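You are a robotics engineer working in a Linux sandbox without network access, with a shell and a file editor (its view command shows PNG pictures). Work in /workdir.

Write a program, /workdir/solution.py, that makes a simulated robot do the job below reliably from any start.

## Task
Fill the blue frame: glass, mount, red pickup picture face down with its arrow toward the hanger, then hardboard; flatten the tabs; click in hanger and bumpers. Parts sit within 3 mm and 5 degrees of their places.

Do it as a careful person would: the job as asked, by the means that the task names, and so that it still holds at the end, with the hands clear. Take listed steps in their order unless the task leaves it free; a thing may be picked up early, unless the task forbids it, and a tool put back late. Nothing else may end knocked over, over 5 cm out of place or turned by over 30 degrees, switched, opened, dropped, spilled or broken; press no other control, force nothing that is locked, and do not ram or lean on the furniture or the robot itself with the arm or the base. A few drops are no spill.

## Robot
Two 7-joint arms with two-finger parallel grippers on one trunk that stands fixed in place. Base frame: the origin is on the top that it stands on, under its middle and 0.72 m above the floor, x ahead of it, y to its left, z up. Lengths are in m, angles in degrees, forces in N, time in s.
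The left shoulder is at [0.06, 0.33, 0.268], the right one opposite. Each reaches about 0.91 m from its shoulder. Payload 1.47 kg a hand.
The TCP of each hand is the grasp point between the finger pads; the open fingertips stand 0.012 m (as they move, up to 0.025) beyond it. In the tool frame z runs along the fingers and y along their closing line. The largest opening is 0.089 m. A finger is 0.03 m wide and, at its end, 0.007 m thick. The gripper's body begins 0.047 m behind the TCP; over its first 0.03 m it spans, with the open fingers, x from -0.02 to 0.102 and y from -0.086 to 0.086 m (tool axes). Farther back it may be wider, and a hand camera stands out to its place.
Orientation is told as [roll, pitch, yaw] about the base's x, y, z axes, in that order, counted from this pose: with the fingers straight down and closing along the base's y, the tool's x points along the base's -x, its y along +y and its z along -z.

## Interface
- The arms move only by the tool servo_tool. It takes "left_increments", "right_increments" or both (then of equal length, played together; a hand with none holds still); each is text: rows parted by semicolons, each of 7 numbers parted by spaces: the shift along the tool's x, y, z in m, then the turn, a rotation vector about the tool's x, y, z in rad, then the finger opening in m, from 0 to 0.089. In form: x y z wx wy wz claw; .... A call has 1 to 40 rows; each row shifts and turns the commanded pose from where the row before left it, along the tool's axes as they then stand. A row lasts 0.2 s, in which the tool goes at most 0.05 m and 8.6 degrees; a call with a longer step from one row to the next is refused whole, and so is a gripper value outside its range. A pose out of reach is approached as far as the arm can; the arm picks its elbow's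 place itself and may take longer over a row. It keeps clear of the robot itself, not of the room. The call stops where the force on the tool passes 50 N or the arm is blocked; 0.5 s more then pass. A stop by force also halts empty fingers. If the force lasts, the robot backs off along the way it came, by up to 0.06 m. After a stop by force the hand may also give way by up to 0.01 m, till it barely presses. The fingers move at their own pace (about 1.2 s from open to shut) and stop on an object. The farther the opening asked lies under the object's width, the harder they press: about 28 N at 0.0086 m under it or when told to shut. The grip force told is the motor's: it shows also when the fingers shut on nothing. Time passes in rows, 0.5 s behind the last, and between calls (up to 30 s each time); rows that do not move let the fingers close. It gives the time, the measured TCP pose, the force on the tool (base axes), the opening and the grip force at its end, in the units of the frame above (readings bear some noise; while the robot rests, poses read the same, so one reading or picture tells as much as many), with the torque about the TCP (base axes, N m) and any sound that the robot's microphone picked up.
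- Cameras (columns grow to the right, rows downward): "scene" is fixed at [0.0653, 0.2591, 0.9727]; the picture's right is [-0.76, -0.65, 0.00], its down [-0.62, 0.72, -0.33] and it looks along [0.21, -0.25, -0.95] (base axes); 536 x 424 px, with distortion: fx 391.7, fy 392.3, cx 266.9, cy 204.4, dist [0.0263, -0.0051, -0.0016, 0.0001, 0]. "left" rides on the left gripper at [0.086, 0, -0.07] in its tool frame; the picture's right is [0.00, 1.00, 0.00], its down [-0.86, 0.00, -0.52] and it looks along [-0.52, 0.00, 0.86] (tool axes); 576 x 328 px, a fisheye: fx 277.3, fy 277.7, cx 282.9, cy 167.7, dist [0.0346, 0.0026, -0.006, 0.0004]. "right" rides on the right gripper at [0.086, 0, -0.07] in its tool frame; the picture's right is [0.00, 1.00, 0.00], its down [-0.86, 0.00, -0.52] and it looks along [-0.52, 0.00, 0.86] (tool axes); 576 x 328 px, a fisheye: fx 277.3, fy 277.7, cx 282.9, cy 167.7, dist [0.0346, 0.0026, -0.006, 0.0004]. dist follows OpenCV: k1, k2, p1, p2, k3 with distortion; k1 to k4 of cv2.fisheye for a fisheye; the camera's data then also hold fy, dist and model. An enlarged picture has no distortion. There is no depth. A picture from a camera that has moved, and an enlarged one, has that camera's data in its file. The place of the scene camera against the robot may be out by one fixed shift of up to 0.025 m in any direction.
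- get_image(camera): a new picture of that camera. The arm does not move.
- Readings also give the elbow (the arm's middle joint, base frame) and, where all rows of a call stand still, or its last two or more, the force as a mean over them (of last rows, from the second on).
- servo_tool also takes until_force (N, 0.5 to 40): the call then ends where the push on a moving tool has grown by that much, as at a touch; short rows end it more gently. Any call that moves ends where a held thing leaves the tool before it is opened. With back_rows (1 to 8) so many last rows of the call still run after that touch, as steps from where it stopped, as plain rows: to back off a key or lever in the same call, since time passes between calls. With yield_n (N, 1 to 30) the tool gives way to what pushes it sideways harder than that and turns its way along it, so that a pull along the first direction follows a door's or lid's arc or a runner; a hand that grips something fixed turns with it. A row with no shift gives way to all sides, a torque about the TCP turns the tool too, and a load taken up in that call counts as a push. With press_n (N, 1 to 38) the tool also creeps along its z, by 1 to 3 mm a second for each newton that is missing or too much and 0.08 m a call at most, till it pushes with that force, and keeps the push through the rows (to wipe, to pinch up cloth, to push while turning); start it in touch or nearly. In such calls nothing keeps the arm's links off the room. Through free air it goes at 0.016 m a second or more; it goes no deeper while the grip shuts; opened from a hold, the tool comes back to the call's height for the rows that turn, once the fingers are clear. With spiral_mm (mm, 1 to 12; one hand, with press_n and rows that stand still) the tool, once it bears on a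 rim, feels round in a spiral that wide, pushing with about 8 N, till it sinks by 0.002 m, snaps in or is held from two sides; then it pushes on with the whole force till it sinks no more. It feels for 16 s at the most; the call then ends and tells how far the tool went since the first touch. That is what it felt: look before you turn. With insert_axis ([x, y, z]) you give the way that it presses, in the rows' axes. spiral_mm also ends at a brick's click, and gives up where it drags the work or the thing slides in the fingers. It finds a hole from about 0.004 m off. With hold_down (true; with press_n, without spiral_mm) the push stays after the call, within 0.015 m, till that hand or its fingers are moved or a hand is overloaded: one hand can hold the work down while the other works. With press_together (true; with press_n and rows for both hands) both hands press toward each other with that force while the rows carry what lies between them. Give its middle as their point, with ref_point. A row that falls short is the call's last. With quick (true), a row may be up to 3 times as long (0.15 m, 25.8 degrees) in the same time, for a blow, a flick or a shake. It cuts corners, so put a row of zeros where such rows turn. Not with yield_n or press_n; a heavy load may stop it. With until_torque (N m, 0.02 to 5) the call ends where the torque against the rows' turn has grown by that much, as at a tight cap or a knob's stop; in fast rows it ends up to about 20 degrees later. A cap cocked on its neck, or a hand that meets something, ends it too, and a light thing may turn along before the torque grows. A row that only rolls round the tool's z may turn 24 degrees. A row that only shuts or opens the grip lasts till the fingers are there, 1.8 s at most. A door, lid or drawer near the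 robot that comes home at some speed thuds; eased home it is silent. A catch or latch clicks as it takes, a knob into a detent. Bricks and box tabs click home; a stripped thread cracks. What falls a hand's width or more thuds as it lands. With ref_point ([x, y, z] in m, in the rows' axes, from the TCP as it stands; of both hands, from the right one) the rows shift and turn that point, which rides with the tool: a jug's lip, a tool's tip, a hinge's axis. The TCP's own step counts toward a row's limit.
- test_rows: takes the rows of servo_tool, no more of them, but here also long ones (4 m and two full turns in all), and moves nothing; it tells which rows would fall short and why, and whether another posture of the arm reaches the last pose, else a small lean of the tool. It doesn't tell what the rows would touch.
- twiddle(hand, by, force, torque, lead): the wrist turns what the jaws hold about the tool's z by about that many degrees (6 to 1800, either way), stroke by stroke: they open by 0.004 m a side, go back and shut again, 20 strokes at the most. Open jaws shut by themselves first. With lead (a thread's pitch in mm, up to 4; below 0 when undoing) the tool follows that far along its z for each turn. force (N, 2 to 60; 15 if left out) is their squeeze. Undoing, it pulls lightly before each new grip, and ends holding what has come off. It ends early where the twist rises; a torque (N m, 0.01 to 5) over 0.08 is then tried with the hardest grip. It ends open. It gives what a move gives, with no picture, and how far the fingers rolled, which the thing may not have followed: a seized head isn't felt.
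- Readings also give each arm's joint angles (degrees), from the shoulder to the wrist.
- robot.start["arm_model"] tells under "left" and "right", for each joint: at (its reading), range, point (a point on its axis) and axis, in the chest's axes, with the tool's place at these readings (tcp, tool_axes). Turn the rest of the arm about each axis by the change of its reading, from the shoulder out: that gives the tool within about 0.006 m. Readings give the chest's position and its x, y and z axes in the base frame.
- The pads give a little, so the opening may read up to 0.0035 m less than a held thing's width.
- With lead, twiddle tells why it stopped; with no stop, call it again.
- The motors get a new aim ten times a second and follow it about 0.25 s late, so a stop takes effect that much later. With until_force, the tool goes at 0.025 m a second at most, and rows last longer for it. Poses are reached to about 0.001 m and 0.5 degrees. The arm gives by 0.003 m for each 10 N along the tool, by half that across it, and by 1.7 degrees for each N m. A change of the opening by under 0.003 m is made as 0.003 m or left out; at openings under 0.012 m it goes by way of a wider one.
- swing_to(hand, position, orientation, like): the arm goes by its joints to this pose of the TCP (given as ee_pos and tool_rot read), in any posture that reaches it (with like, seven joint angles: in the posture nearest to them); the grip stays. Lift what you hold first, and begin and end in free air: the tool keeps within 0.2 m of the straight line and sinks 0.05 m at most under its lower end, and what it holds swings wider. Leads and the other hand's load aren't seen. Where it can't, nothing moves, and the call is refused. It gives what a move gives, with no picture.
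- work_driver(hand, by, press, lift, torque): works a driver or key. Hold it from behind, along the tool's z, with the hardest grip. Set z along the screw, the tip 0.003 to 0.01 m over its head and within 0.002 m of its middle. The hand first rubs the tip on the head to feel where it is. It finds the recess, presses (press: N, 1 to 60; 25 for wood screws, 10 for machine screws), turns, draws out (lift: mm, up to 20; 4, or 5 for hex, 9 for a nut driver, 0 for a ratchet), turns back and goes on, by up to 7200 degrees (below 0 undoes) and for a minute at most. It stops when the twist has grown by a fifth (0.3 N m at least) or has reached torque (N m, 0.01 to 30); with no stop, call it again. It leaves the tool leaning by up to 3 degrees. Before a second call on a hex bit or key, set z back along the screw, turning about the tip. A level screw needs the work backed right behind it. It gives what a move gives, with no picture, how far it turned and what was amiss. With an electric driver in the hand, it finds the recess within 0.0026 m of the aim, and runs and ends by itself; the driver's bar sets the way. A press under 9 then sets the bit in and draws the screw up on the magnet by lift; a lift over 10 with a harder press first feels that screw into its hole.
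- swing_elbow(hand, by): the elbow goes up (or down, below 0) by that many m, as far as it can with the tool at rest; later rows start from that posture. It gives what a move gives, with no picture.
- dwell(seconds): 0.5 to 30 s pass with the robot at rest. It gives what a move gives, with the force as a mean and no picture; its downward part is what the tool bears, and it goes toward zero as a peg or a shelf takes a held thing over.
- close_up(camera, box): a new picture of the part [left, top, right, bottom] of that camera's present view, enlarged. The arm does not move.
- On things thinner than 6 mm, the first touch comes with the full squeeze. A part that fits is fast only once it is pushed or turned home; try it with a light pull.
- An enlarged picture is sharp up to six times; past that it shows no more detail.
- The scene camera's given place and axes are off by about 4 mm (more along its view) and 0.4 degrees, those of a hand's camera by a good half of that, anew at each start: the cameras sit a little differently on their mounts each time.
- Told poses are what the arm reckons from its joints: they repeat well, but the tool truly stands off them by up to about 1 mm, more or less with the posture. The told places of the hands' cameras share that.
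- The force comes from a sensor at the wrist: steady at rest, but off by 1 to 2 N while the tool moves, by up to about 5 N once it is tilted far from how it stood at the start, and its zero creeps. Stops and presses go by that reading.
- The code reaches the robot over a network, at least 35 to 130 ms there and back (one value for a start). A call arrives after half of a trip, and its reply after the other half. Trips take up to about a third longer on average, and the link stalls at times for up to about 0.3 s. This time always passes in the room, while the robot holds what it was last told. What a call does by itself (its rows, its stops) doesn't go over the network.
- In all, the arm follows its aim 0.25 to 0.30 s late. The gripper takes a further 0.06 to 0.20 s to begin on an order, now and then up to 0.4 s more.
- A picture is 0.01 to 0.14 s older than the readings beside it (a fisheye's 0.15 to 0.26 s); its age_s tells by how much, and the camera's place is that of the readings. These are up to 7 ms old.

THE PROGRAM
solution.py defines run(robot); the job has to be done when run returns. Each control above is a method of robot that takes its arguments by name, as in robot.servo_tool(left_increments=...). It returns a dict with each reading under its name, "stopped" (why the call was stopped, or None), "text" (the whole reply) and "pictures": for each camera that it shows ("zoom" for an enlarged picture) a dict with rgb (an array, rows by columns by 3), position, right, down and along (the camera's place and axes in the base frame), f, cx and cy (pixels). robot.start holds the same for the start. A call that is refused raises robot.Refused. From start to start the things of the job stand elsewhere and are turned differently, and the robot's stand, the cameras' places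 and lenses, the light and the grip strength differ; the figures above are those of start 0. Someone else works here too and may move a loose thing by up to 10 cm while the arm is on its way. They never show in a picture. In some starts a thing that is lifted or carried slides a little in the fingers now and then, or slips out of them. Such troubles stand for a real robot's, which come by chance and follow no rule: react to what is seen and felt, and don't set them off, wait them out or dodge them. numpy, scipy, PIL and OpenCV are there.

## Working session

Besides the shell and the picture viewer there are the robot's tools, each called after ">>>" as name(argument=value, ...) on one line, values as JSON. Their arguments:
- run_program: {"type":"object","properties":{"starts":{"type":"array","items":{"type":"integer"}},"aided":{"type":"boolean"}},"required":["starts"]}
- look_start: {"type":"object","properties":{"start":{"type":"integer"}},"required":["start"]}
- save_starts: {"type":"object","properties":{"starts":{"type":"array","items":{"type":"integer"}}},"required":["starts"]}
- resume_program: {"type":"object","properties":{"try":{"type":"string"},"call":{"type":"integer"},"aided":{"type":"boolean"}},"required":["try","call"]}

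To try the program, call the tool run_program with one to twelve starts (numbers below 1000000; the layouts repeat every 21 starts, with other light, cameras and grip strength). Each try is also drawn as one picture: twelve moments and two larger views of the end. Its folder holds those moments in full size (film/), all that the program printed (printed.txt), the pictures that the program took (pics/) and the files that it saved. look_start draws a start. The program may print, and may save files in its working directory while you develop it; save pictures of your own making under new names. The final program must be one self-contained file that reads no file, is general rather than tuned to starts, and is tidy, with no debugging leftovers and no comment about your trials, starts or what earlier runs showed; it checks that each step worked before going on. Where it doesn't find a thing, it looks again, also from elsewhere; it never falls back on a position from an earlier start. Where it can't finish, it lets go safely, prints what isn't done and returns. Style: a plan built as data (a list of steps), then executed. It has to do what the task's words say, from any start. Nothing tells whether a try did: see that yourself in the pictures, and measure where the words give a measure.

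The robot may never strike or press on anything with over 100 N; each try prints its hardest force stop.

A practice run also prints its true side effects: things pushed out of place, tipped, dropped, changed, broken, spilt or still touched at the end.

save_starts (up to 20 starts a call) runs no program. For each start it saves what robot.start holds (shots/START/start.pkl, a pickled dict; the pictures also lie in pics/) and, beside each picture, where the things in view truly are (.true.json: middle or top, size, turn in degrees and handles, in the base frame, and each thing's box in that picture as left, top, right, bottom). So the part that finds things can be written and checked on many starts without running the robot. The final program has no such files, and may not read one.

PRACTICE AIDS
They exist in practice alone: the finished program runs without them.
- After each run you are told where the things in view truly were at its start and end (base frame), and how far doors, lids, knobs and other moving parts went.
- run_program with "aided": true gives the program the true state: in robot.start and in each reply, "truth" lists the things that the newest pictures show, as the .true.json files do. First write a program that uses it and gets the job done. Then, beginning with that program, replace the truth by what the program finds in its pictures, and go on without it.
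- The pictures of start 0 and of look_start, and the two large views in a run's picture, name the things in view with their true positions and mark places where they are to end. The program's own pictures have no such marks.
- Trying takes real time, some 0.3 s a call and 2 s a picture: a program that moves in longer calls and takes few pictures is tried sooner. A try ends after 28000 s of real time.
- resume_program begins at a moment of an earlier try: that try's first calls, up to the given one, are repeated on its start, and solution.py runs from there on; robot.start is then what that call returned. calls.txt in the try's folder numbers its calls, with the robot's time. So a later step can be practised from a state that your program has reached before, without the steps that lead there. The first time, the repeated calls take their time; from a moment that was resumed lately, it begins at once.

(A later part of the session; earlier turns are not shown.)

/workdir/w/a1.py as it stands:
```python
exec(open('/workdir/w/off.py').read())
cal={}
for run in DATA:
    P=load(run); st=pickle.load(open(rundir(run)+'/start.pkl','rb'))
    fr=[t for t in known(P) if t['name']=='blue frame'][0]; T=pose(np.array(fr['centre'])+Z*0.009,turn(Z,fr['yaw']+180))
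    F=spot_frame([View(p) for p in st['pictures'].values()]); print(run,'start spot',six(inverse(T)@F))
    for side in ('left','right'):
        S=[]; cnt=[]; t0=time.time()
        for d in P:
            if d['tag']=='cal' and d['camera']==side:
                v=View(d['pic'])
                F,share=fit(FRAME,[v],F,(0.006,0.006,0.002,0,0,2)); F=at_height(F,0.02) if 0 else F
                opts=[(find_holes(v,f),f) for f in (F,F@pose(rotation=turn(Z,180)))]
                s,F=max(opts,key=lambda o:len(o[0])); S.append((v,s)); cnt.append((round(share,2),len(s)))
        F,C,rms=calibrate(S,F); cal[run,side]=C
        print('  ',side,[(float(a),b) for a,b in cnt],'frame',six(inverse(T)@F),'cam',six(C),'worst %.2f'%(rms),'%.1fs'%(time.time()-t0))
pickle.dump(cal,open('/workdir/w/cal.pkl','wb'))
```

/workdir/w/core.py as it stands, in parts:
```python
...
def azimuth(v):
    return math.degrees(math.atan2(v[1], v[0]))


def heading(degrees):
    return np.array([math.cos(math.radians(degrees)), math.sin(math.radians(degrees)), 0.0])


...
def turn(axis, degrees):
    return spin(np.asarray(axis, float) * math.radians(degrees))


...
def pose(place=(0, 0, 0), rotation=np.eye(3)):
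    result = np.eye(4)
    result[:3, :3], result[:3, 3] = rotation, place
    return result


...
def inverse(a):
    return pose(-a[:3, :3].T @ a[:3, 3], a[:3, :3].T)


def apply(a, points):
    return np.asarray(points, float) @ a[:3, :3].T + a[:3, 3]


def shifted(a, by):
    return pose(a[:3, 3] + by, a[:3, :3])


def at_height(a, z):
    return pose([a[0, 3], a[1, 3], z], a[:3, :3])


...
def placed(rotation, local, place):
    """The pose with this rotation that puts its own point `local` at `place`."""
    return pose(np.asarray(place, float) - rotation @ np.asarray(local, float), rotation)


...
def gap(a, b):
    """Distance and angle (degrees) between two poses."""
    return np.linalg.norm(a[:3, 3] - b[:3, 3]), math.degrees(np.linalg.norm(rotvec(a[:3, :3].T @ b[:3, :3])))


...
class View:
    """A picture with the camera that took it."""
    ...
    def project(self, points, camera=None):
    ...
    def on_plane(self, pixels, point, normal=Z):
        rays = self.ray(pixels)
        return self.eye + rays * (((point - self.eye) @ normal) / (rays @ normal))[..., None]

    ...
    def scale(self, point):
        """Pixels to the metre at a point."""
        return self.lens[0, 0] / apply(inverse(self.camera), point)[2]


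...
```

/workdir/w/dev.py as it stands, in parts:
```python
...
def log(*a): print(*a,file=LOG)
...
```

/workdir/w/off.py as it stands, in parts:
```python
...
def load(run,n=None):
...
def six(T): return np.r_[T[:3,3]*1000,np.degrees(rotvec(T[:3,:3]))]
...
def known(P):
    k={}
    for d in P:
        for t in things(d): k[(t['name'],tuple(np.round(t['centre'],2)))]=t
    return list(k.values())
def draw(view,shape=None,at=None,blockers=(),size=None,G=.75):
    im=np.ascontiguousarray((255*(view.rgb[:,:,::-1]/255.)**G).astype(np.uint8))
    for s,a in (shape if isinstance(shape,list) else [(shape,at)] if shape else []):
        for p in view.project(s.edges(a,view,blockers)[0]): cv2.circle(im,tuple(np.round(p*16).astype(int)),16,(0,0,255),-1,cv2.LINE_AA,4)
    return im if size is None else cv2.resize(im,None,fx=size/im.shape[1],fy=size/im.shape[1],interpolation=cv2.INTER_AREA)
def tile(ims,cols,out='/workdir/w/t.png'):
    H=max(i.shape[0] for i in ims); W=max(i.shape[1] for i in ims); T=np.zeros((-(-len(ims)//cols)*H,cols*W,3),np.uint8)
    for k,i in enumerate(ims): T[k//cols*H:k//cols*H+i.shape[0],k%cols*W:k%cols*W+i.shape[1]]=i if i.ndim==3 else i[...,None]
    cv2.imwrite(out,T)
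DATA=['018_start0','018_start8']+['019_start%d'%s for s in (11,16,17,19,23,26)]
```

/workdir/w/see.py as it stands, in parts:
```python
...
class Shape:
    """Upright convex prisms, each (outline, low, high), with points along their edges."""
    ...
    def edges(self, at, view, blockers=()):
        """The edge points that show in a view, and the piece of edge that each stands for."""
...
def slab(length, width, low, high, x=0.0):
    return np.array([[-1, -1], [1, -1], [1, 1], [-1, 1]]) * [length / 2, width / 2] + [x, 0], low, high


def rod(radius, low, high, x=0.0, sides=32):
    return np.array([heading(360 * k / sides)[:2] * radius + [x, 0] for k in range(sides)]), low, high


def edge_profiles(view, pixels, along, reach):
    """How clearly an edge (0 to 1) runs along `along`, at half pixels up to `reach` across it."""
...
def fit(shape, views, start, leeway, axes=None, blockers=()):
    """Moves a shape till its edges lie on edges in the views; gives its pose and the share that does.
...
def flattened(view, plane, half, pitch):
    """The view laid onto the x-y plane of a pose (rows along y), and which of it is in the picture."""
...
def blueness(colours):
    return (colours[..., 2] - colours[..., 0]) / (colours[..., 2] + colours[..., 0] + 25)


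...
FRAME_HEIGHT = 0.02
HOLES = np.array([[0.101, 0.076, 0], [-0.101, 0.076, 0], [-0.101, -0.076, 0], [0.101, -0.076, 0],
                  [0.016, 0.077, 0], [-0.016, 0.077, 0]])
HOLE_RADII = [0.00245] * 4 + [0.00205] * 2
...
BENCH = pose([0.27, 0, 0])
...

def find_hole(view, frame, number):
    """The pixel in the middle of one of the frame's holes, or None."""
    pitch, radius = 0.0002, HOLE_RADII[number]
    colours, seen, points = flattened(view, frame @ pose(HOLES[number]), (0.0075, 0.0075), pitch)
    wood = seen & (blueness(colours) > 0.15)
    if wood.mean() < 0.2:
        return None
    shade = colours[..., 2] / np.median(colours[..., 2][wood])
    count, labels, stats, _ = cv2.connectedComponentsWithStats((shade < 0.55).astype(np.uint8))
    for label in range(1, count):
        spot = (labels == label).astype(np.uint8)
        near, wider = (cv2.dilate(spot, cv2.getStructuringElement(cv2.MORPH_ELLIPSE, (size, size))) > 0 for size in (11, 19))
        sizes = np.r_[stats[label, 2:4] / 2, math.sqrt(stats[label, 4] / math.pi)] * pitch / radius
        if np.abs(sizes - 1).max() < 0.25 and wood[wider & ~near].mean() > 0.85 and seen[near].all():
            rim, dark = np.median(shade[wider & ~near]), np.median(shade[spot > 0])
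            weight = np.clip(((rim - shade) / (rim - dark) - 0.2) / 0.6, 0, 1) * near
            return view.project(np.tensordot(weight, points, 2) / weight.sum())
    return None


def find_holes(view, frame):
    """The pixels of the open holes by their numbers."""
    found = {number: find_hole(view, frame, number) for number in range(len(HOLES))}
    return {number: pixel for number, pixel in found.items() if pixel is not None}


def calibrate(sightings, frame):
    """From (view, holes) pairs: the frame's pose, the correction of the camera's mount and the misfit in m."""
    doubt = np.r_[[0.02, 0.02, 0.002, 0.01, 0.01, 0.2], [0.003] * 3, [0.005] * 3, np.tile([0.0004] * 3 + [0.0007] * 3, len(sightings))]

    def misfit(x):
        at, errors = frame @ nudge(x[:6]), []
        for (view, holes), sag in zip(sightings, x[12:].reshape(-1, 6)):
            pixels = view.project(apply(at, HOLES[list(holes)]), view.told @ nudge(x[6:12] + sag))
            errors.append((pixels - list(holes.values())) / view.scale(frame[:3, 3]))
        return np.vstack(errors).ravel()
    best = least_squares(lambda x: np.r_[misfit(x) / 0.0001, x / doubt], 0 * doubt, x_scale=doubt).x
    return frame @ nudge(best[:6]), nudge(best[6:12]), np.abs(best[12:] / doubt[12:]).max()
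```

```bash
cd /workdir; python - <<'E'
exec(open('/workdir/w/off.py').read())
ims=[]
for run,side in (('019_start23','left'),('019_start19','right')):
    P=load(run)
    fr=[t for t in known(P) if t['name']=='blue frame'][0]; T=pose(np.array(fr['centre'])+Z*0.009,turn(Z,fr['yaw']+180))
    for d in P:
        if d['tag']=='cal' and d['camera']==side:
            v=View(d['pic']); F,share=fit(FRAME,[v],T,(0.006,0.006,0.002,0,0,2)); h=find_holes(v,F); print(six(inverse(T)@F),list(h))
            ims.append(draw(v,size=320))
            print([ (np.median(flattened(v,F@pose(H),(0.0075,0.0075),0.0002)[0].reshape(-1,3),0).round().tolist(), flattened(v,F@pose(H),(0.0075,0.0075),0.0002)[0][...,2].min().round()) for H in HOLES])
tile(ims,5)
E
```

```text
[ 0.06  1.65 -0.13  0.    0.    0.32] [0, 1, 2, 3]
[([83.0, 101.0, 134.0], np.float32(16.0)), ([55.0, 76.0, 109.0], np.float32(10.0)), ([46.0, 69.0, 102.0], np.float32(8.0)), ([49.0, 72.0, 105.0], np.float32(3.0)), ([66.0, 87.0, 122.0], np.float32(12.0)), ([63.0, 84.0, 119.0], np.float32(15.0))]
[-2.41  0.35 -0.33  0.    0.    0.18] [0, 1, 2, 3, 4, 5]
[([74.0, 92.0, 124.0], np.float32(13.0)), ([51.0, 71.0, 102.0], np.float32(6.0)), ([43.0, 65.0, 97.0], np.float32(9.0)), ([45.0, 67.0, 99.0], np.float32(6.0)), ([61.0, 82.0, 116.0], np.float32(8.0)), ([58.0, 78.0, 112.0], np.float32(9.0))]
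[-0.24 -1.92 -0.1   0.    0.    0.1 ] [0, 1, 2, 3, 4, 5]
[([76.0, 93.0, 124.0], np.float32(10.0)), ([51.0, 70.0, 101.0], np.float32(2.0)), ([42.0, 64.0, 95.0], np.float32(3.0)), ([45.0, 66.0, 98.0], np.float32(11.0)), ([64.0, 82.0, 115.0], np.float32(11.0)), ([59.0, 79.0, 112.0], np.float32(9.0))]
[-1.91 -0.25  0.06  0.    0.    0.22] [0, 1, 4, 5]
[([50.0, 74.0, 110.0], np.float32(9.0)), ([42.0, 64.0, 96.0], np.float32(9.0)), ([31.0, 47.0, 70.0], np.float32(16.0)), ([40.0, 60.0, 90.0], np.float32(12.0)), ([47.0, 71.0, 107.0], np.float32(6.0)), ([46.0, 70.0, 105.0], np.float32(6.0))]
[-0.88  2.03  0.37  0.    0.    0.35] [0, 3, 4]
[([62.0, 82.0, 116.0], np.float32(7.0)), ([46.0, 67.0, 99.0], np.float32(21.0)), ([42.0, 62.0, 92.0], np.float32(14.0)), ([43.0, 65.0, 97.0], np.float32(1.0)), ([57.0, 78.0, 112.0], np.float32(12.0)), ([54.0, 75.0, 109.0], np.float32(17.0))]
[-0.42 -0.23  2.36  0.    0.   -0.09] [0, 1, 2, 3, 4, 5]
[([49.0, 72.0, 108.0], np.float32(18.0)), ([81.0, 99.0, 132.0], np.float32(0.0)), ([68.0, 90.0, 126.0], np.float32(5.0)), ([43.0, 65.0, 96.0], np.float32(4.0)), ([56.0, 80.0, 117.0], np.float32(13.0)), ([61.0, 83.0, 119.0], np.float32(9.0))]
[1.5  1.31 2.77 0.   0.   0.01] [0, 1, 2, 3, 4, 5]
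[([50.0, 74.0, 110.0], np.float32(25.0)), ([79.0, 98.0, 132.0], np.float32(0.0)), ([70.0, 92.0, 129.0], np.float32(4.0)), ([44.0, 65.0, 97.0], np.float32(2.0)), ([56.0, 81.0, 119.0], np.float32(9.0)), ([60.0, 84.0, 121.0], np.float32(10.0))]
[ 2.92 -0.67  2.37  0.    0.    0.03] [0, 1, 2, 3, 4, 5]
[([43.0, 64.0, 96.0], np.float32(9.0)), ([77.0, 94.0, 126.0], np.float32(0.0)), ([67.0, 87.0, 122.0], np.float32(6.0)), ([40.0, 61.0, 90.0], np.float32(3.0)), ([53.0, 77.0, 112.0], np.float32(3.0)), ([57.0, 79.0, 114.0], np.float32(4.0))]
[0.03 0.88 3.06 0.   0.   0.01] [1, 2, 3, 4, 5]
[([46.0, 70.0, 104.0], np.float32(48.0)), ([51.0, 75.0, 111.0], np.float32(0.0)), ([52.0, 76.0, 115.0], np.float32(0.0)), ([30.0, 45.0, 66.0], np.float32(10.0)), ([48.0, 73.0, 109.0], np.float32(20.0)), ([49.0, 74.0, 111.0], np.float32(9.0))]
[-0.12 -0.16  2.77  0.    0.    0.02] [1, 2, 3]
[([52.0, 77.0, 115.0], np.float32(33.0)), ([77.0, 97.0, 134.0], np.float32(4.0)), ([73.0, 96.0, 134.0], np.float32(2.0)), ([33.0, 49.0, 72.0], np.float32(3.0)), ([57.0, 82.0, 122.0], np.float32(23.0)), ([59.0, 85.0, 123.0], np.float32(21.0))]
```

View /workdir/w/t.png

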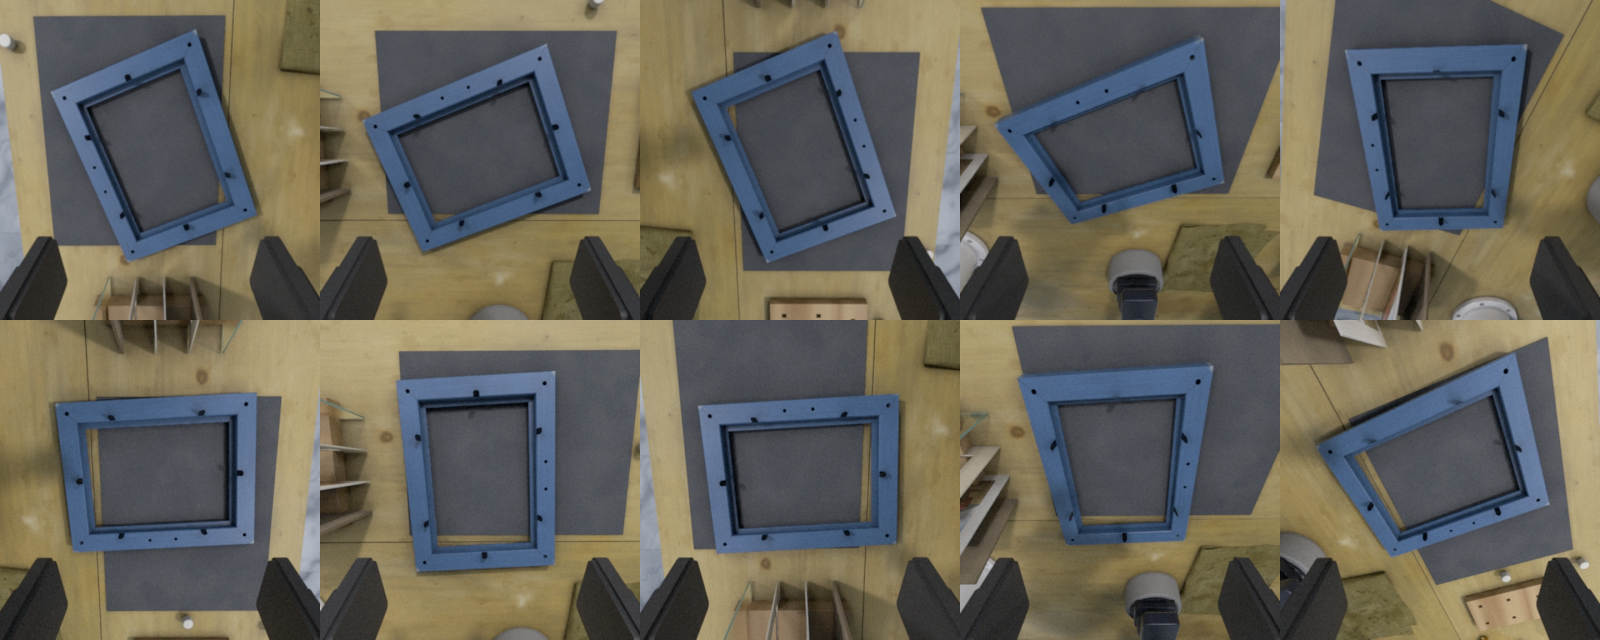

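```bash
cd /workdir; python - <<'E'
s=open('w/see.py').read()
a=s.index('def find_hole(view'); b=s.index('def find_holes')
s=s[:a]+'''def disc(inner, outer):
    """A kernel that covers a ring with these radii in pixels."""
    steps = np.arange(-math.ceil(outer), math.ceil(outer) + 1)
    radius = np.hypot(*np.meshgrid(steps, steps))
    return ((radius >= inner) & (radius <= outer)).astype(np.uint8)


def averaged(image, kernel):
    return cv2.filter2D(image, -1, kernel / kernel.sum())


def find_hole(view, frame, number):
    """The pixel in the middle of one of the frame's holes, or None."""
    pitch = 0.00025
    colours, seen, points = flattened(view, frame @ pose(HOLES[number]), (0.009, 0.009), pitch)
    radius, shade = HOLE_RADII[number] / pitch, cv2.GaussianBlur(colours[..., 2], (0, 0), 2)
    ring = disc(radius + 7, radius + 10)
    wood = cv2.erode((seen & (blueness(cv2.GaussianBlur(colours, (0, 0), 2)) > 0.12)) * shade, ring, borderValue=0)
    contrast = 1 - averaged(shade, disc(0, 0.7 * radius)) / (wood + 1e-3)
    if contrast.max() < 0.2:
        return None
    row, column = np.unravel_index(contrast.argmax(), contrast.shape)
    near = np.hypot(*(np.indices(shade.shape) - np.array([row, column])[:, None, None])) < radius + 7
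    rim, dark = averaged(shade, ring)[row, column], shade[near].min()
    weight = np.clip(((rim - shade) / (rim - dark) - 0.3) / 0.4, 0, 1) * near
    if not 0.5 < weight.sum() / (math.pi * radius ** 2) < 1.7:
        return None
    return view.project(np.tensordot(weight, points, 2) / weight.sum())


'''+s[b:]
s=s.replace("[0.02, 0.02, 0.002, 0.01, 0.01, 0.2]","[0.02, 0.02, 0.0005, 0.01, 0.01, 0.2]")
s=s.replace("""    def misfit(x):
        at, errors""","""    frame = at_height(frame, FRAME_HEIGHT)

    def misfit(x):
        at, errors""").replace("len(sightings))]\n\n    frame","len(sightings))]\n    frame")
open('w/see.py','w').write(s)
E
python w/a1.py | grep -v spot
```

```text
   left [(0.71, 6), (0.69, 6), (0.67, 6), (0.7, 6), (0.69, 6)] frame [ 0.33 -0.42  0.11 -0.06 -0.05 -0.57] cam [ 1.46 -1.49  4.22 -0.02 -0.01  0.2 ] worst 1.08 0.6s
   right [(0.68, 6), (0.68, 6), (0.69, 6), (0.67, 6), (0.73, 6)] frame [ 0.53 -0.7  -0.04 -0.09 -0.03 -0.46] cam [-1.94  3.61  0.89 -0.19  0.08  0.15] worst 1.07 0.6s
   left [(0.67, 6), (0.67, 6), (0.66, 6), (0.68, 6), (0.68, 6)] frame [ 0.49 -0.12 -0.13 -0.01 -0.06 -0.49] cam [ 2.19 -1.31 -2.2   0.07  0.11  0.21] worst 1.70 0.5s
   right [(0.67, 6), (0.66, 6), (0.69, 6), (0.69, 6), (0.62, 6)] frame [ 0.73  0.29  0.04  0.01 -0.06 -0.54] cam [-0.93  0.1  -0.83  0.14  0.06  0.04] worst 0.83 0.5s
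   left [(0.7, 6), (0.68, 6), (0.68, 6), (0.71, 6), (0.73, 6)] frame [-0.18 -0.32  0.2   0.51 -0.38 -0.43] cam [ 3.37 -1.01 -3.16  0.01  0.11  0.35] worst 2.11 0.5s
   right [(0.68, 6), (0.7, 6), (0.7, 6), (0.71, 6), (0.66, 6)] frame [-0.08 -0.2   0.02  0.56 -0.33 -0.23] cam [ 2.31  1.5  -0.21 -0.08 -0.05  0.12] worst 1.04 0.5s
   left [(0.7, 6), (0.71, 6), (0.68, 6), (0.71, 6), (0.69, 6)] frame [ 0.39 -0.27  0.07 -0.01 -0.06 -0.19] cam [ 3.24  0.04  0.52  0.19 -0.36  0.03] worst 1.56 0.5s
   right [(0.69, 6), (0.71, 6), (0.7, 6), (0.72, 6), (0.65, 4)] frame [ 0.07 -0.32  0.2  -0.02 -0.07 -0.05] cam [-2.23  1.25  1.68  0.05 -0.07 -0.1 ] worst 0.79 0.5s
   left [(0.71, 6), (0.7, 6), (0.7, 6), (0.72, 6), (0.73, 6)] frame [ 0.02 -0.19  0.12 -0.07 -0.01 -0.15] cam [ 4.38 -1.52  2.27  0.07 -0.12  0.14] worst 1.16 0.5s
   right [(0.69, 6), (0.69, 6), (0.69, 6), (0.71, 6), (0.67, 6)] frame [-0.07 -0.6  -0.01 -0.12  0.01 -0.13] cam [ 1.03  0.28 -2.86  0.1   0.12  0.  ] worst 1.25 0.5s
   left [(0.71, 6), (0.7, 6), (0.7, 6), (0.68, 6), (0.7, 6)] frame [-0.15 -0.37  0.07 -0.12  0.01 -0.3 ] cam [ 0.17 -1.73  5.73 -0.14  0.01 -0.18] worst 1.37 0.5s
   right [(0.68, 6), (0.69, 6), (0.68, 6), (0.68, 6), (0.73, 6)] frame [ 1.12 -0.55  0.19 -0.05 -0.02 -0.06] cam [-1.34  1.11  1.63  0.31 -0.04  0.03] worst 1.28 0.5s
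   left [(0.66, 6), (0.66, 6), (0.66, 6), (0.67, 6), (0.68, 6)] frame [-0.07  0.19 -0.05  0.05  0.03  0.09] cam [ 1.92 -1.33 -1.94 -0.17 -0.03  0.14] worst 1.61 0.5s
   right [(0.68, 6), (0.69, 6), (0.69, 6), (0.69, 6), (0.7, 6)] frame [ 0.6  -0.42  0.02 -0.04 -0.07  0.32] cam [-1.73  1.71 -1.17 -0.06  0.04  0.27] worst 1.26 0.5s
   left [(0.71, 6), (0.7, 6), (0.7, 6), (0.69, 6), (0.71, 6)] frame [ 0.8  -0.73 -0.17 -0.09 -0.01 -0.66] cam [ 2.47 -1.56  2.25 -0.11 -0.13  0.08] worst 1.71 0.5s
   right [(0.7, 6), (0.71, 6), (0.7, 6), (0.68, 6), (0.7, 6)] frame [ 1.51 -0.21 -0.04  0.03 -0.07 -0.57] cam [-0.12  2.42 -3.08  0.12 -0.08 -0.02] worst 0.93 0.5s
```

```bash
cd /workdir; cat >> w/see.py <<'E'


# --------------------------------------------------------------------------- the sheets
# A sheet's pose has its origin in the middle of its upper edge, its x along that edge and its z up.
SHEET_LENGTH, SHEET_WIDTH = 0.18, 0.13
RACK_TOP = 0.134
THICKNESS = {"glass": 0.002, "mount": 0.0016, "picture": 0.0012, "hardboard": 0.003}
SHEET = Shape(0.005, slab(SHEET_LENGTH, 0.002, -SHEET_WIDTH, 0))


def spot_sheets(views):
    """Rough poses of the four upright sheets, from the upper edges on which the views agree; or None."""
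    fields, count = [], 0
    for view in views:
        colours, seen, points = flattened(view, shifted(BENCH, Z * RACK_TOP), (0.3, 0.55), 0.001)
        down, across = np.gradient(np.log(cv2.GaussianBlur(colours, (0, 0), 0.8) + 20), axis=(0, 1))
        field = cv2.GaussianBlur(np.dstack([np.sum(down ** 2 - across ** 2, 2), -2 * np.sum(down * across, 2)]), (0, 0), 1.5)
        field = field / (np.linalg.norm(field, axis=2, keepdims=True) + 0.001)
        fields.append(np.where(seen[..., None], field, np.nan)[::2, ::2])
        count = count + seen[::2, ::2]
    points, grid = points[::2, ::2], np.dstack(np.meshgrid(*[np.arange(-46, 47) * 0.002] * 2))
    best = (0.25, None)
    for yaw in range(0, 180, 2):
        agreed = np.where(count > 1, np.fmin.reduce(np.array(fields) @ heading(2 * yaw)[:2]), 0).clip(0).astype(np.float32)
        line = averaged(agreed, np.clip(1 - np.abs(grid @ heading(yaw + 90)[:2]) / 0.002, 0, 1)
                        * (np.abs(grid @ heading(yaw)[:2]) < SHEET_LENGTH / 2))
        found = []
        for _ in THICKNESS:
            found.append((line.max(), pose(points.reshape(-1, 3)[line.argmax()], turn(Z, yaw))))
            line[np.abs((points - found[-1][1][:3, 3]) @ heading(yaw + 90)) < 0.015] = 0
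            line[np.linalg.norm(points - found[0][1][:3, 3], axis=2) > 0.16] = 0
        if np.mean([score for score, _ in found]) > best[0]:
            best = np.mean([score for score, _ in found]), [at for _, at in found]
            print(yaw,[round(float(s),2) for s,_ in found]) if 0 else None
    return best[1]
E
cat > w/a3.py <<'E'
exec(open('/workdir/w/off.py').read())
cal=pickle.load(open('/workdir/w/cal.pkl','rb'))
ims=[]
for run in DATA:
    P=load(run); V=[View(d['pic'],cal[run,d['camera']]) for d in P if d['tag']=='survey' and not d['pic'].get('model')]
    t0=time.time(); S=spot_sheets(V); t1=time.time()
    print(run,'%.1fs'%(t1-t0))
    for s in sorted(S,key=lambda s:s[0,3]):
        f,share=fit(SHEET,V[:4],s,(0.004,0.002,0.001,0,0,1.5),axes=s,blockers=[(SHEET,o) for o in S if o is not s and o[0,3]<0.32])
        print('   ',six(s)[[0,1,5]],six(f)[[0,1,2,5]],round(share,2))
    print('%.1fs'%(time.time()-t1))
E
python w/a3.py
```

```text
018_start0 7.3s
    [218. 286.  90.] [218.17 284.91 134.05  89.59] 0.55
    [256. 284.  90.] [256.52 284.73 133.98  89.87] 0.6
    [294. 284.  90.] [294.5  284.72 133.67  89.84] 0.7
    [332. 284.  90.] [332.28 284.72 134.14  89.87] 0.69
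0.6s
018_start8 6.2s
    [218. 284.  90.] [217.9  284.11 134.25  89.91] 0.58
    [256. 286.  90.] [256.23 284.2  134.12  89.88] 0.59
    [294. 284.  90.] [294.15 284.33 133.91  89.86] 0.7
    [332. 286.  90.] [331.84 284.64 134.05  89.92] 0.67
0.6s
019_start11 7.4s
    [218. 284.  90.] [218.36 284.52 134.31  89.65] 0.57
    [256. 286.  90.] [256.39 284.55 134.11  89.71] 0.61
    [294. 286.  90.] [294.45 284.5  134.37  89.65] 0.68
    [332. 286.  90.] [332.19 284.62 134.37  89.69] 0.68
0.7s
019_start16 8.4s
    [218. 284.  90.] [217.56 284.77 134.26  89.7 ] 0.56
    [256. 286.  90.] [255.85 284.85 134.45  89.82] 0.59
    [294. 286.  90.] [293.89 284.49 134.06  89.78] 0.7
    [332. 286.  90.] [331.8  284.92 133.77  89.77] 0.65
0.7s
019_start17 8.1s
    [218. 284.  90.] [217.66 285.24 134.52  89.7 ] 0.56
    [256. 286.  90.] [255.92 285.09 134.04  89.88] 0.61
    [294. 286.  90.] [293.92 285.05 134.09  89.81] 0.7
    [332. 286.  90.] [331.91 285.28 133.59  89.74] 0.67
0.6s
019_start19 8.3s
    [218. 286.  90.] [218.14 284.99 134.82  89.68] 0.57
    [256. 286.  90.] [256.47 285.13 134.38  89.89] 0.59
    [294. 286.  90.] [294.58 285.1  133.88  89.91] 0.68
    [332. 286.  90.] [332.42 285.16 133.97  89.97] 0.64
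0.8s
019_start23 7.9s
    [218. 284.  90.] [217.88 284.82 134.41  89.81] 0.58
    [256. 286.  90.] [256.42 284.96 134.48  89.91] 0.59
    [294. 286.  90.] [294.25 284.84 134.11  89.8 ] 0.67
    [332. 284.  90.] [331.96 285.13 133.99  89.98] 0.62
0.7s
019_start26 7.0s
    [218. 286.  90.] [218.48 284.42 134.29  89.48] 0.57
    [256. 286.  90.] [256.87 284.35 134.16  89.72] 0.59
    [294. 286.  90.] [294.77 284.15 134.02  89.7 ] 0.68
    [332. 284.  90.] [332.61 284.4  133.6   89.65] 0.66
0.7s
```

```bash
cd /workdir; sed -i '/print(yaw,\[round/d' w/see.py; cat >> w/see.py <<'E'


# --------------------------------------------------------------------------- hanger and bumpers
# Their poses have the origin where they bear on the frame, z away from the pegs and x along the hanger.
PART_TOP, PEG = 0.009, 0.006
PARTS = {"bumper": Shape(0.0012, rod(0.007, 0, PART_TOP), rod(0.0023, -PEG, 0, sides=12)),
         "hanger": Shape(0.0015, slab(0.044, 0.012, 0.006, PART_TOP), slab(0.012, 0.012, 0, 0.006, 0.016),
                         slab(0.012, 0.012, 0, 0.006, -0.016), rod(0.0018, -PEG, 0, 0.016, 12), rod(0.0018, -PEG, 0, -0.016, 12))}


def part_colour(kind, colours):
    """A measure in which white plastic or brass stands out from the bench."""
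    red, green, blue = np.moveaxis(colours + 8, -1, 0)
    if kind == "bumper":
        return np.log(np.minimum(red, blue) + 20) - 0.7 * np.abs(np.log(red / blue))
    return np.log(np.minimum(red, 1.35 * green) / blue).clip(0.55)


def spot_parts(kind, views, around=BENCH, half=(0.3, 0.55)):
    """Places where such a part may lie, the likeliest first."""
    maps = []
    for view in views:
        colours, seen, points = flattened(view, pose([*around[:2, 3], 0.009]), half, 0.001)
        measure = cv2.GaussianBlur(part_colour(kind, colours), (0, 0), 1.0)
        size = 6 if kind == "bumper" else 16
        raised = cv2.morphologyEx(measure, cv2.MORPH_TOPHAT, disc(0, 13))
        blob = cv2.GaussianBlur(raised, (0, 0), 0.6 * size) - averaged(raised, disc(2 * size, 2 * size + 4))
        maps.append(np.where(cv2.erode(seen.astype(np.uint8), disc(0, size)) > 0, blob, np.inf))
    maps = np.sort(maps, axis=0)
    count = np.isfinite(maps).sum(0)
    score = np.where(count >= min(2, len(views)), np.take_along_axis(maps, (count // 3)[None], 0)[0], 0)
    peaks = (score == cv2.dilate(score, disc(0, 2 * size))) & (score > 0.01)
    order = np.argsort(-score[peaks])
    return list(zip(points[peaks][order], score[peaks][order]))
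E
cat > w/a4.py <<'E'
exec(open('/workdir/w/off.py').read())
cal=pickle.load(open('/workdir/w/cal.pkl','rb'))
for run in DATA:
    P=load(run); V=[View(d['pic'],cal[run,d['camera']]) for d in P if d['tag'] in ('survey','cal') and not d['pic'].get('model')]
    K=known(P)
    for kind,n in (('bumper',8),('hanger',4)):
        t0=time.time(); S=spot_parts(kind,V); T=np.array([t['centre'] for t in K if kind in t['name']])
        out=[]
        for p,s in S[:n]:
            d=np.linalg.norm(T[:,:2]-p[:2],axis=1).min()*1000
            out.append('%.2f:%s'%(s,'%.0fmm'%d if d<15 else '(%.2f,%.2f)'%tuple(p[:2])))
        print(run[4:],kind,len(T),' '.join(out),'%.0fs'%(time.time()-t0))
E
python w/a4.py
```

```text
start0 bumper 4 1.14:1mm 0.86:4mm 0.77:3mm 0.73:3mm 0.47:(0.25,0.21) 0.37:(0.24,0.25) 0.31:(0.17,-0.49) 0.30:(0.23,-0.24) 3s
start0 hanger 1 0.10:10mm 0.08:(-0.03,-0.10) 0.04:(0.02,-0.15) 0.04:(0.33,0.23) 3s
start8 bumper 4 0.88:3mm 0.73:2mm 0.70:3mm 0.67:1mm 0.31:(0.10,0.00) 0.30:(0.26,0.21) 0.30:(0.16,-0.48) 0.30:(0.23,-0.25) 3s
start8 hanger 1 0.12:7mm 0.06:(-0.03,-0.10) 0.04:(0.17,-0.08) 0.04:(0.16,-0.49) 3s
start11 bumper 4 0.82:1mm 0.74:3mm 0.68:2mm 0.62:3mm 0.48:(0.29,-0.18) 0.37:(0.25,0.20) 0.36:(0.23,-0.18) 0.34:(0.25,0.38) 3s
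start11 hanger 1 0.17:10mm 0.06:(-0.03,-0.10) 0.05:(0.02,-0.14) 0.04:(0.17,-0.09) 3s
start16 bumper 4 0.93:1mm 0.90:3mm 0.69:3mm 0.64:(0.25,0.22) 0.61:1mm 0.49:(0.23,-0.18) 0.42:(0.23,-0.25) 0.37:(0.29,-0.18) 3s
start16 hanger 1 0.19:6mm 0.08:(-0.03,-0.10) 0.05:(0.31,0.17) 0.05:(0.01,-0.14) 4s
start17 bumper 4 1.03:4mm 0.94:1mm 0.86:3mm 0.85:3mm 0.64:(0.25,0.22) 0.41:(0.29,-0.18) 0.34:(0.36,-0.01) 0.34:(0.25,0.38) 3s
start17 hanger 1 0.10:(0.14,-0.04) 0.07:(0.31,0.17) 0.07:(-0.03,-0.10) 0.05:(0.01,-0.14) 4s
start19 bumper 4 0.92:2mm 0.81:1mm 0.69:2mm 0.61:3mm 0.40:(0.26,0.22) 0.34:(0.23,-0.25) 0.31:(0.10,0.00) 0.30:(0.23,-0.18) 3s
start19 hanger 1 0.10:8mm 0.05:(-0.03,-0.27) 0.04:(-0.03,-0.10) 0.04:(0.10,-0.17) 3s
start23 bumper 4 0.75:1mm 0.73:1mm 0.65:3mm 0.64:4mm 0.50:(0.23,-0.19) 0.40:(0.29,-0.18) 0.35:(0.26,0.22) 0.34:(0.23,-0.24) 3s
start23 hanger 1 0.16:9mm 0.05:(0.01,-0.14) 0.04:(-0.03,-0.10) 0.04:(0.17,-0.08) 3s
start26 bumper 4 0.77:3mm 0.73:4mm 0.67:4mm 0.57:6mm 0.53:(0.23,-0.19) 0.35:(0.29,-0.18) 0.34:(0.23,-0.24) 0.34:(0.25,0.38) 3s
start26 hanger 1 0.14:7mm 0.05:(0.16,-0.49) 0.04:(0.01,-0.14) 0.04:(0.06,-0.41) 3s
```

```bash
cd /workdir; python - <<'E'
s=open('w/see.py').read()
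s=s.replace("    return list(zip(points[peaks][order], score[peaks][order]))\n","    return list(zip(points[peaks][order], score[peaks][order]))\n")
s+='''

def evidence(shape, views, at, blockers=()):
    """The length of the shape's edges (m a view) that the views bear out, less that which they belie."""
    total = 0.0
    for view in views:
        points, runs = shape.edges(at, view, blockers)
        if len(points):
            along = view.project(points + runs / 2) - view.project(points - runs / 2)
            length = np.linalg.norm(along, axis=1) + 1e-9
            clarity = edge_profiles(view, view.project(points), along / length[:, None], 8)[:, 13:20].max(1)
            total += (clarity - 0.35) @ length / view.scale(at[:3, 3])
    return total / len(views)


def find_part(kind, views, near):
    """The pose in which a part rests near a place, or None."""
    spots = spot_parts(kind, views, pose(near), (0.04, 0.04))
    if not spots:
        return None
    spot = min(spots, key=lambda spot: np.linalg.norm(spot[0][:2] - near[:2]) / spot[1] ** 2)[0]
    side = 0.007 if kind == "bumper" else 0.006
    ends = range(0, 180, 20) if kind == "hanger" else [0]
    rests = [(0, PEG, ends), (180, PART_TOP, ends), (90, side, range(0, 360, 20 if kind == "hanger" else 45))]
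    found = []
    for roll, height, yaws in rests:
        for yaw in yaws:
            rotation = turn(Z, yaw) @ turn(X, roll)
            start = at_height(placed(rotation, [0, 0, 0.004], spot), height + 0.002)
            turning = 0 if len(yaws) == 1 else yaws[1] / 2
            at, share = fit(PARTS[kind], views, start, (0.005, 0.005, 0.003, 0, 0, turning))
            found.append((evidence(PARTS[kind], views, at), share, roll, at))
    return sorted(found, key=lambda f: -f[0])
'''
open('w/see.py','w').write(s)
E
cat > w/a5.py <<'E'
exec(open('/workdir/w/off.py').read())
cal=pickle.load(open('/workdir/w/cal.pkl','rb')); ims=[]
rng=np.random.default_rng(0)
for run in DATA:
    P=load(run); K=known(P); groups={}
    for d in P:
        if d['tag'] in('brass hanger','wall bumper'):
            v=View(d['pic'],cal[run,d['camera']]); c=v.on_plane(np.array([288.,288]),Z*0.008)
            t=min([t for t in K if t['name']==d['tag']],key=lambda t:np.linalg.norm(np.array(t['centre'])-c))
            groups.setdefault(tuple(t['centre']),(t,[]))[1].append(v)
    for t,V in groups.values():
        kind=t['name'].split()[1]; t0=time.time(); V=V[:2]
        R=find_part(kind,V,np.array(t['centre'])+np.r_[rng.normal(0,0.004,2),0])
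        e,s,roll,at=R[0]; others=[r for r in R if r[2]!=roll or gap(r[3],at)[1]>30]
        print(run[4:],kind,len(V),'true',t['yaw'],t['tilt'],t['foot_top_z'],'| roll',roll,'err',(apply(at,[0,0,0.0015])-t['centre'])*1000,'yaw %.0f'%azimuth(at[:3,0]),'ev %.0f sh %.2f'%(e*1000,s),'next',others[0][2],'%.0f'%(others[0][0]*1000),'%.0fs'%(time.time()-t0))
        ims.append(draw(V[0],PARTS[kind],at)[110:466,110:466])
tile([cv2.resize(i,(250,250),interpolation=cv2.INTER_AREA) for i in ims],6)
E
python w/a5.py
```

```text
start0 hanger 2 true -6.0 90 [0.0, 0.012] | roll 90 err [ 0.15 -1.   -1.54] yaw -6 ev 126 sh 0.62 next 180 85 7s
start0 bumper 1 true 4.0 0 [0.0, 0.015] | roll 0 err [-2.38 -2.39 -3.53] yaw 0 ev 39 sh 0.73 next 180 32 0s
start0 bumper 2 true -71.0 0 [0.0, 0.015] | roll 0 err [ 0.04 -0.85 -2.57] yaw 0 ev 25 sh 0.61 next 180 18 1s
start8 hanger 2 true -127.0 90 [0.0, 0.012] | roll 90 err [ 0.24 -0.43  0.22] yaw -127 ev 119 sh 0.64 next 90 67 7s
start8 bumper 2 true -139.0 180 [0.0, 0.015] | roll 180 err [-0.05 -0.03 -0.02] yaw 0 ev 44 sh 0.66 next 0 38 1s
start8 bumper 2 true -173.0 0 [0.0, 0.015] | roll 0 err [-0.05 -0.5  -0.52] yaw 0 ev 35 sh 0.66 next 180 28 1s
start11 hanger 2 true 139.0 0 [0.008, 0.023] | roll 0 err [-0.11  0.04 -0.75] yaw 139 ev 106 sh 0.63 next 180 62 6s
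start11 bumper 2 true 50.0 0 [0.002, 0.017] | roll 0 err [ 0.09  0.6  -1.77] yaw 0 ev 27 sh 0.57 next 180 22 1s
start11 bumper 2 true -76.0 0 [0.002, 0.017] | roll 0 err [ 0.36 -0.47 -1.11] yaw 0 ev 38 sh 0.68 next 180 32 1s
start16 hanger 2 true -104.0 90 [0.0, 0.012] | roll 90 err [-0.56 -0.02  0.12] yaw -104 ev 129 sh 0.63 next 0 80 7s
start16 bumper 2 true -167.0 180 [0.0, 0.015] | roll 180 err [ 0.3  -0.23 -0.1 ] yaw 0 ev 41 sh 0.56 next 0 33 1s
start16 bumper 2 true 170.0 0 [0.0, 0.015] | roll 0 err [-0.16 -0.31 -1.25] yaw 0 ev 34 sh 0.68 next 180 31 1s
start17 hanger 2 true -173.0 90 [0.0, 0.012] | roll 90 err [-0.45  0.03  0.09] yaw -173 ev 119 sh 0.60 next 180 81 6s
start17 bumper 2 true 94.0 0 [0.0, 0.015] | roll 0 err [ 0.19 -0.21 -0.77] yaw 0 ev 31 sh 0.63 next 180 25 1s
start17 bumper 2 true 7.0 0 [0.0, 0.015] | roll 0 err [-0.29 -0.29 -0.49] yaw 0 ev 33 sh 0.63 next 180 19 1s
start19 hanger 2 true 19.0 90 [0.0, 0.012] | roll 90 err [-0.07 -0.16  0.55] yaw 19 ev 121 sh 0.61 next 90 86 6s
start19 bumper 2 true -22.0 0 [0.0, 0.015] | roll 0 err [-0.26  0.63 -1.86] yaw 0 ev 35 sh 0.68 next 180 31 1s
start19 bumper 2 true 132.0 0 [0.0, 0.015] | roll 0 err [-0.45  0.23 -1.37] yaw 0 ev 37 sh 0.74 next 180 33 1s
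start23 hanger 2 true -45.0 90 [0.0, 0.012] | roll 90 err [ 0.32 -0.32  1.99] yaw -45 ev 117 sh 0.60 next 90 67 6s
start23 bumper 2 true 128.0 0 [0.0, 0.015] | roll 0 err [-0.39 -0.47 -1.6 ] yaw 0 ev 35 sh 0.65 next 180 28 1s
start23 bumper 2 true 145.0 0 [0.0, 0.015] | roll 0 err [-0.87 -0.49 -1.8 ] yaw 0 ev 38 sh 0.70 next 180 30 1s
start26 hanger 2 true -58.0 90 [0.0, 0.012] | roll 90 err [ 1.3  -0.69  2.02] yaw -58 ev 104 sh 0.57 next 180 62 6s
start26 bumper 2 true -13.0 0 [0.0, 0.015] | roll 0 err [ 0.63 -0.49 -1.43] yaw 0 ev 26 sh 0.57 next 180 14 1s
start26 bumper 2 true -155.0 0 [0.0, 0.015] | roll 0 err [ 0.45 -0.89 -1.81] yaw 0 ev 27 sh 0.61 next 180 20 1s
```

View /workdir/w/t.png

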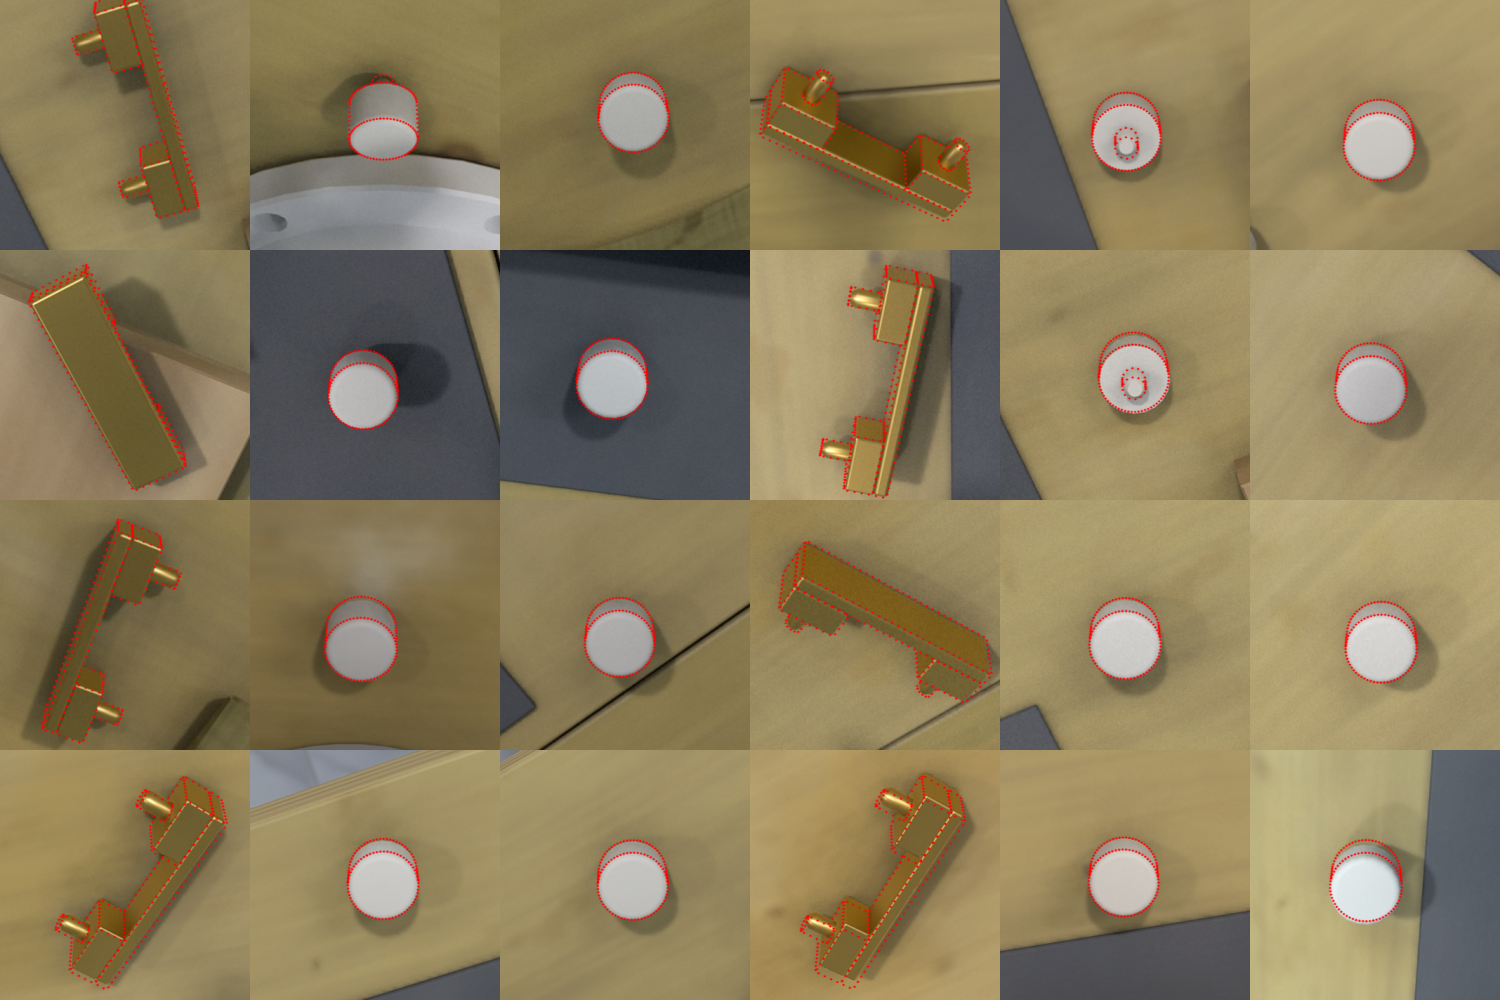

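```bash
cd /workdir; ls runs; grep -l "hold_down" runs/*/log.txt; R=$(grep -l "hold_down" runs/*/log.txt | tail -1); grep -v -E "get_image|close_up|blue frame" $R | sed 's/ q \[[^]]*\]//' | cut -c1-170 | sed -n 5,46p
```

```text
002_start1
004_start4
005_start4
006_start4
007_start3
007_start4
008_start4
009_start4
010_start4
011_start4
012_start4
013_start4
014_start4
015_start4
016_start4
017_start4
018_start0
018_start8
019_start11
019_start16
019_start17
019_start19
019_start23
019_start26
runs/011_start4/log.txt
#5 136.1 servo r [0.2952, -0.0581, 0.0534] [-0.1, 20.2, -89.8] F [0.1, -0.3, 0.1] T [0.03, 0.01, 0.01] w 0.0 23.0   
#6 137.8 servo r [0.2949, -0.0584, 0.0453] [-0.1, 20.2, -89.8] F [0.1, -0.3, 1.0] T [0.02, -0.01, 0.01] w 0.0 21.7 {'until_force': 3} stopped in row 6 (right hand): the f
#7 140.1 servo r [0.2963, -0.0569, 0.0446] [0.2, 19.9, -89.9] F [-4.4, -8.2, 22.7] T [-0.28, 0.14, 0.0] w 0.0 21.9 {'press_n': 25, 'hold_down': True}  
 axes: [[1.0, 0.0, 0.0002], [0.0, 1.0, -0.0001], [-0.0002, 0.0001, 1.0]]
#8 142.1 servo l [0.3788, 0.0644, 0.051] [0.0, 9.8, 90.2] F [-0.1, 0.2, 0.6] T [-0.02, -0.03, 0.01] w 0.0 22.6   
#9 142.9 servo l [0.3742, 0.0637, 0.0514] [-0.1, 9.8, 90.2] F [0.1, 0.0, 0.5] T [0.0, 0.01, 0.0] w 0.0 23.3   
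#10 143.9 servo l [0.3719, 0.0638, 0.0512] [-0.1, 9.8, 90.2] F [0.2, 0.2, 0.4] T [-0.02, 0.02, 0.0] w 0.0 23.2   
   TRUE near right steel tab [0.363, 0.06, 0.026] None None None 100.0
#12 145.0 servo l [0.3708, 0.064, 0.0517] [-0.2, 9.8, 90.2] F [2.7, 0.8, 0.3] T [-0.06, -0.02, 0.01] w 0.0 22.1   
   TRUE near right steel tab [0.363, 0.06, 0.026] None None None 100.0
#14 146.1 servo l [0.3698, 0.0641, 0.0521] [-0.4, 9.9, 90.2] F [3.7, 0.7, 1.1] T [-0.02, -0.09, 0.01] w 0.0 22.7   
   TRUE near right steel tab [0.362, 0.06, 0.026] None None None 96.6
#16 147.1 servo l [0.3677, 0.0643, 0.0523] [-0.4, 9.9, 90.2] F [4.3, 0.4, 0.6] T [0.0, -0.06, 0.0] w 0.0 23.0   
   TRUE near right steel tab [0.361, 0.061, 0.026] None None None 89.0
#18 148.2 servo l [0.366, 0.0644, 0.0522] [-0.5, 9.9, 90.2] F [5.4, 1.1, -0.1] T [-0.03, -0.06, 0.0] w 0.0 22.4   
   TRUE near right steel tab [0.361, 0.061, 0.026] None None None 83.4
#20 149.3 servo l [0.3647, 0.0642, 0.052] [-0.5, 9.9, 90.2] F [6.1, 1.5, -0.2] T [-0.06, -0.05, 0.0] w 0.0 22.3   
   TRUE near right steel tab [0.36, 0.061, 0.026] None None None 78.1
#22 150.4 servo l [0.3627, 0.0642, 0.052] [-0.6, 9.9, 90.2] F [6.1, 0.9, -0.6] T [-0.01, -0.08, 0.0] w 0.0 22.6   
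   TRUE near right steel tab [0.359, 0.061, 0.026] None None None 68.3
#24 151.5 servo l [0.3605, 0.0642, 0.0525] [-0.6, 10.1, 89.9] F [5.5, 0.5, 0.4] T [0.04, -0.09, 0.0] w 0.0 22.0   
   TRUE near right steel tab [0.358, 0.061, 0.025] None None None 59.5
#26 152.6 servo l [0.3584, 0.064, 0.0525] [-0.6, 10.1, 89.9] F [5.0, 1.4, 1.4] T [-0.02, -0.13, 0.0] w 0.0 22.8   
   TRUE near right steel tab [0.357, 0.061, 0.025] None None None 53.1
#28 153.6 servo l [0.3567, 0.0636, 0.0528] [-0.5, 10.1, 90.0] F [4.7, 1.5, 2.0] T [-0.06, -0.03, -0.02] w 0.0 22.1   
   TRUE near right steel tab [0.356, 0.061, 0.024] None None None 48.1
#30 154.5 servo l [0.3556, 0.0639, 0.0519] [-0.4, 10.1, 90.0] F [1.7, 1.6, 5.1] T [0.02, 0.0, -0.02] w 0.0 21.8   
   TRUE near right steel tab [0.356, 0.061, 0.024] None None None 42.8
#31 155.3 servo l [0.3547, 0.0637, 0.0501] [-0.2, 10.1, 90.0] F [1.0, 1.6, 5.4] T [0.03, -0.01, -0.01] w 0.0 22.5   
   TRUE near right steel tab [0.355, 0.061, 0.023] None None None 35.4
#32 156.2 servo l [0.3543, 0.0637, 0.0477] [-0.1, 10.1, 89.9] F [-0.2, 2.3, 6.6] T [-0.06, 0.07, -0.02] w 0.0 22.5   
   TRUE near right steel tab [0.354, 0.061, 0.022] None None None 24.1
#33 157.0 servo l [0.3541, 0.0634, 0.0461] [-0.1, 10.0, 89.9] F [-1.1, 1.9, 6.8] T [0.04, 0.1, -0.02] w 0.0 23.1   
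   TRUE near right steel tab [0.354, 0.061, 0.021] None None None 14.7
#34 157.8 servo l [0.3539, 0.0637, 0.0447] [-0.1, 10.0, 89.9] F [-1.6, 2.1, 7.4] T [0.04, 0.06, -0.01] w 0.0 22.1   
   TRUE near right steel tab [0.354, 0.061, 0.02] None None None 6.1
#35 158.6 servo l [0.3539, 0.0636, 0.044] [-0.1, 10.0, 89.9] F [-2.9, 3.0, 11.2] T [0.1, 0.08, 0.0] w 0.0 21.8   
   TRUE near right steel tab [0.354, 0.061, 0.019] None None None 1.5
#36 159.6 servo l [0.3534, 0.0641, 0.0888] [-0.1, 10.1, 90.0] F [-0.1, 0.3, 0.5] T [-0.03, -0.02, 0.01] w 0.0 23.0   
   TRUE near right steel tab [0.354, 0.061, 0.019] None None None 1.5
[-2.8, -7.4, 23.2]
#38 162.8 servo l [0.2016, 0.0635, 0.0502] [-20.3, 9.6, 86.5] F [-0.1, -0.5, 0.4] T [0.05, 0.0, 0.03] w 0.0 22.4   
```

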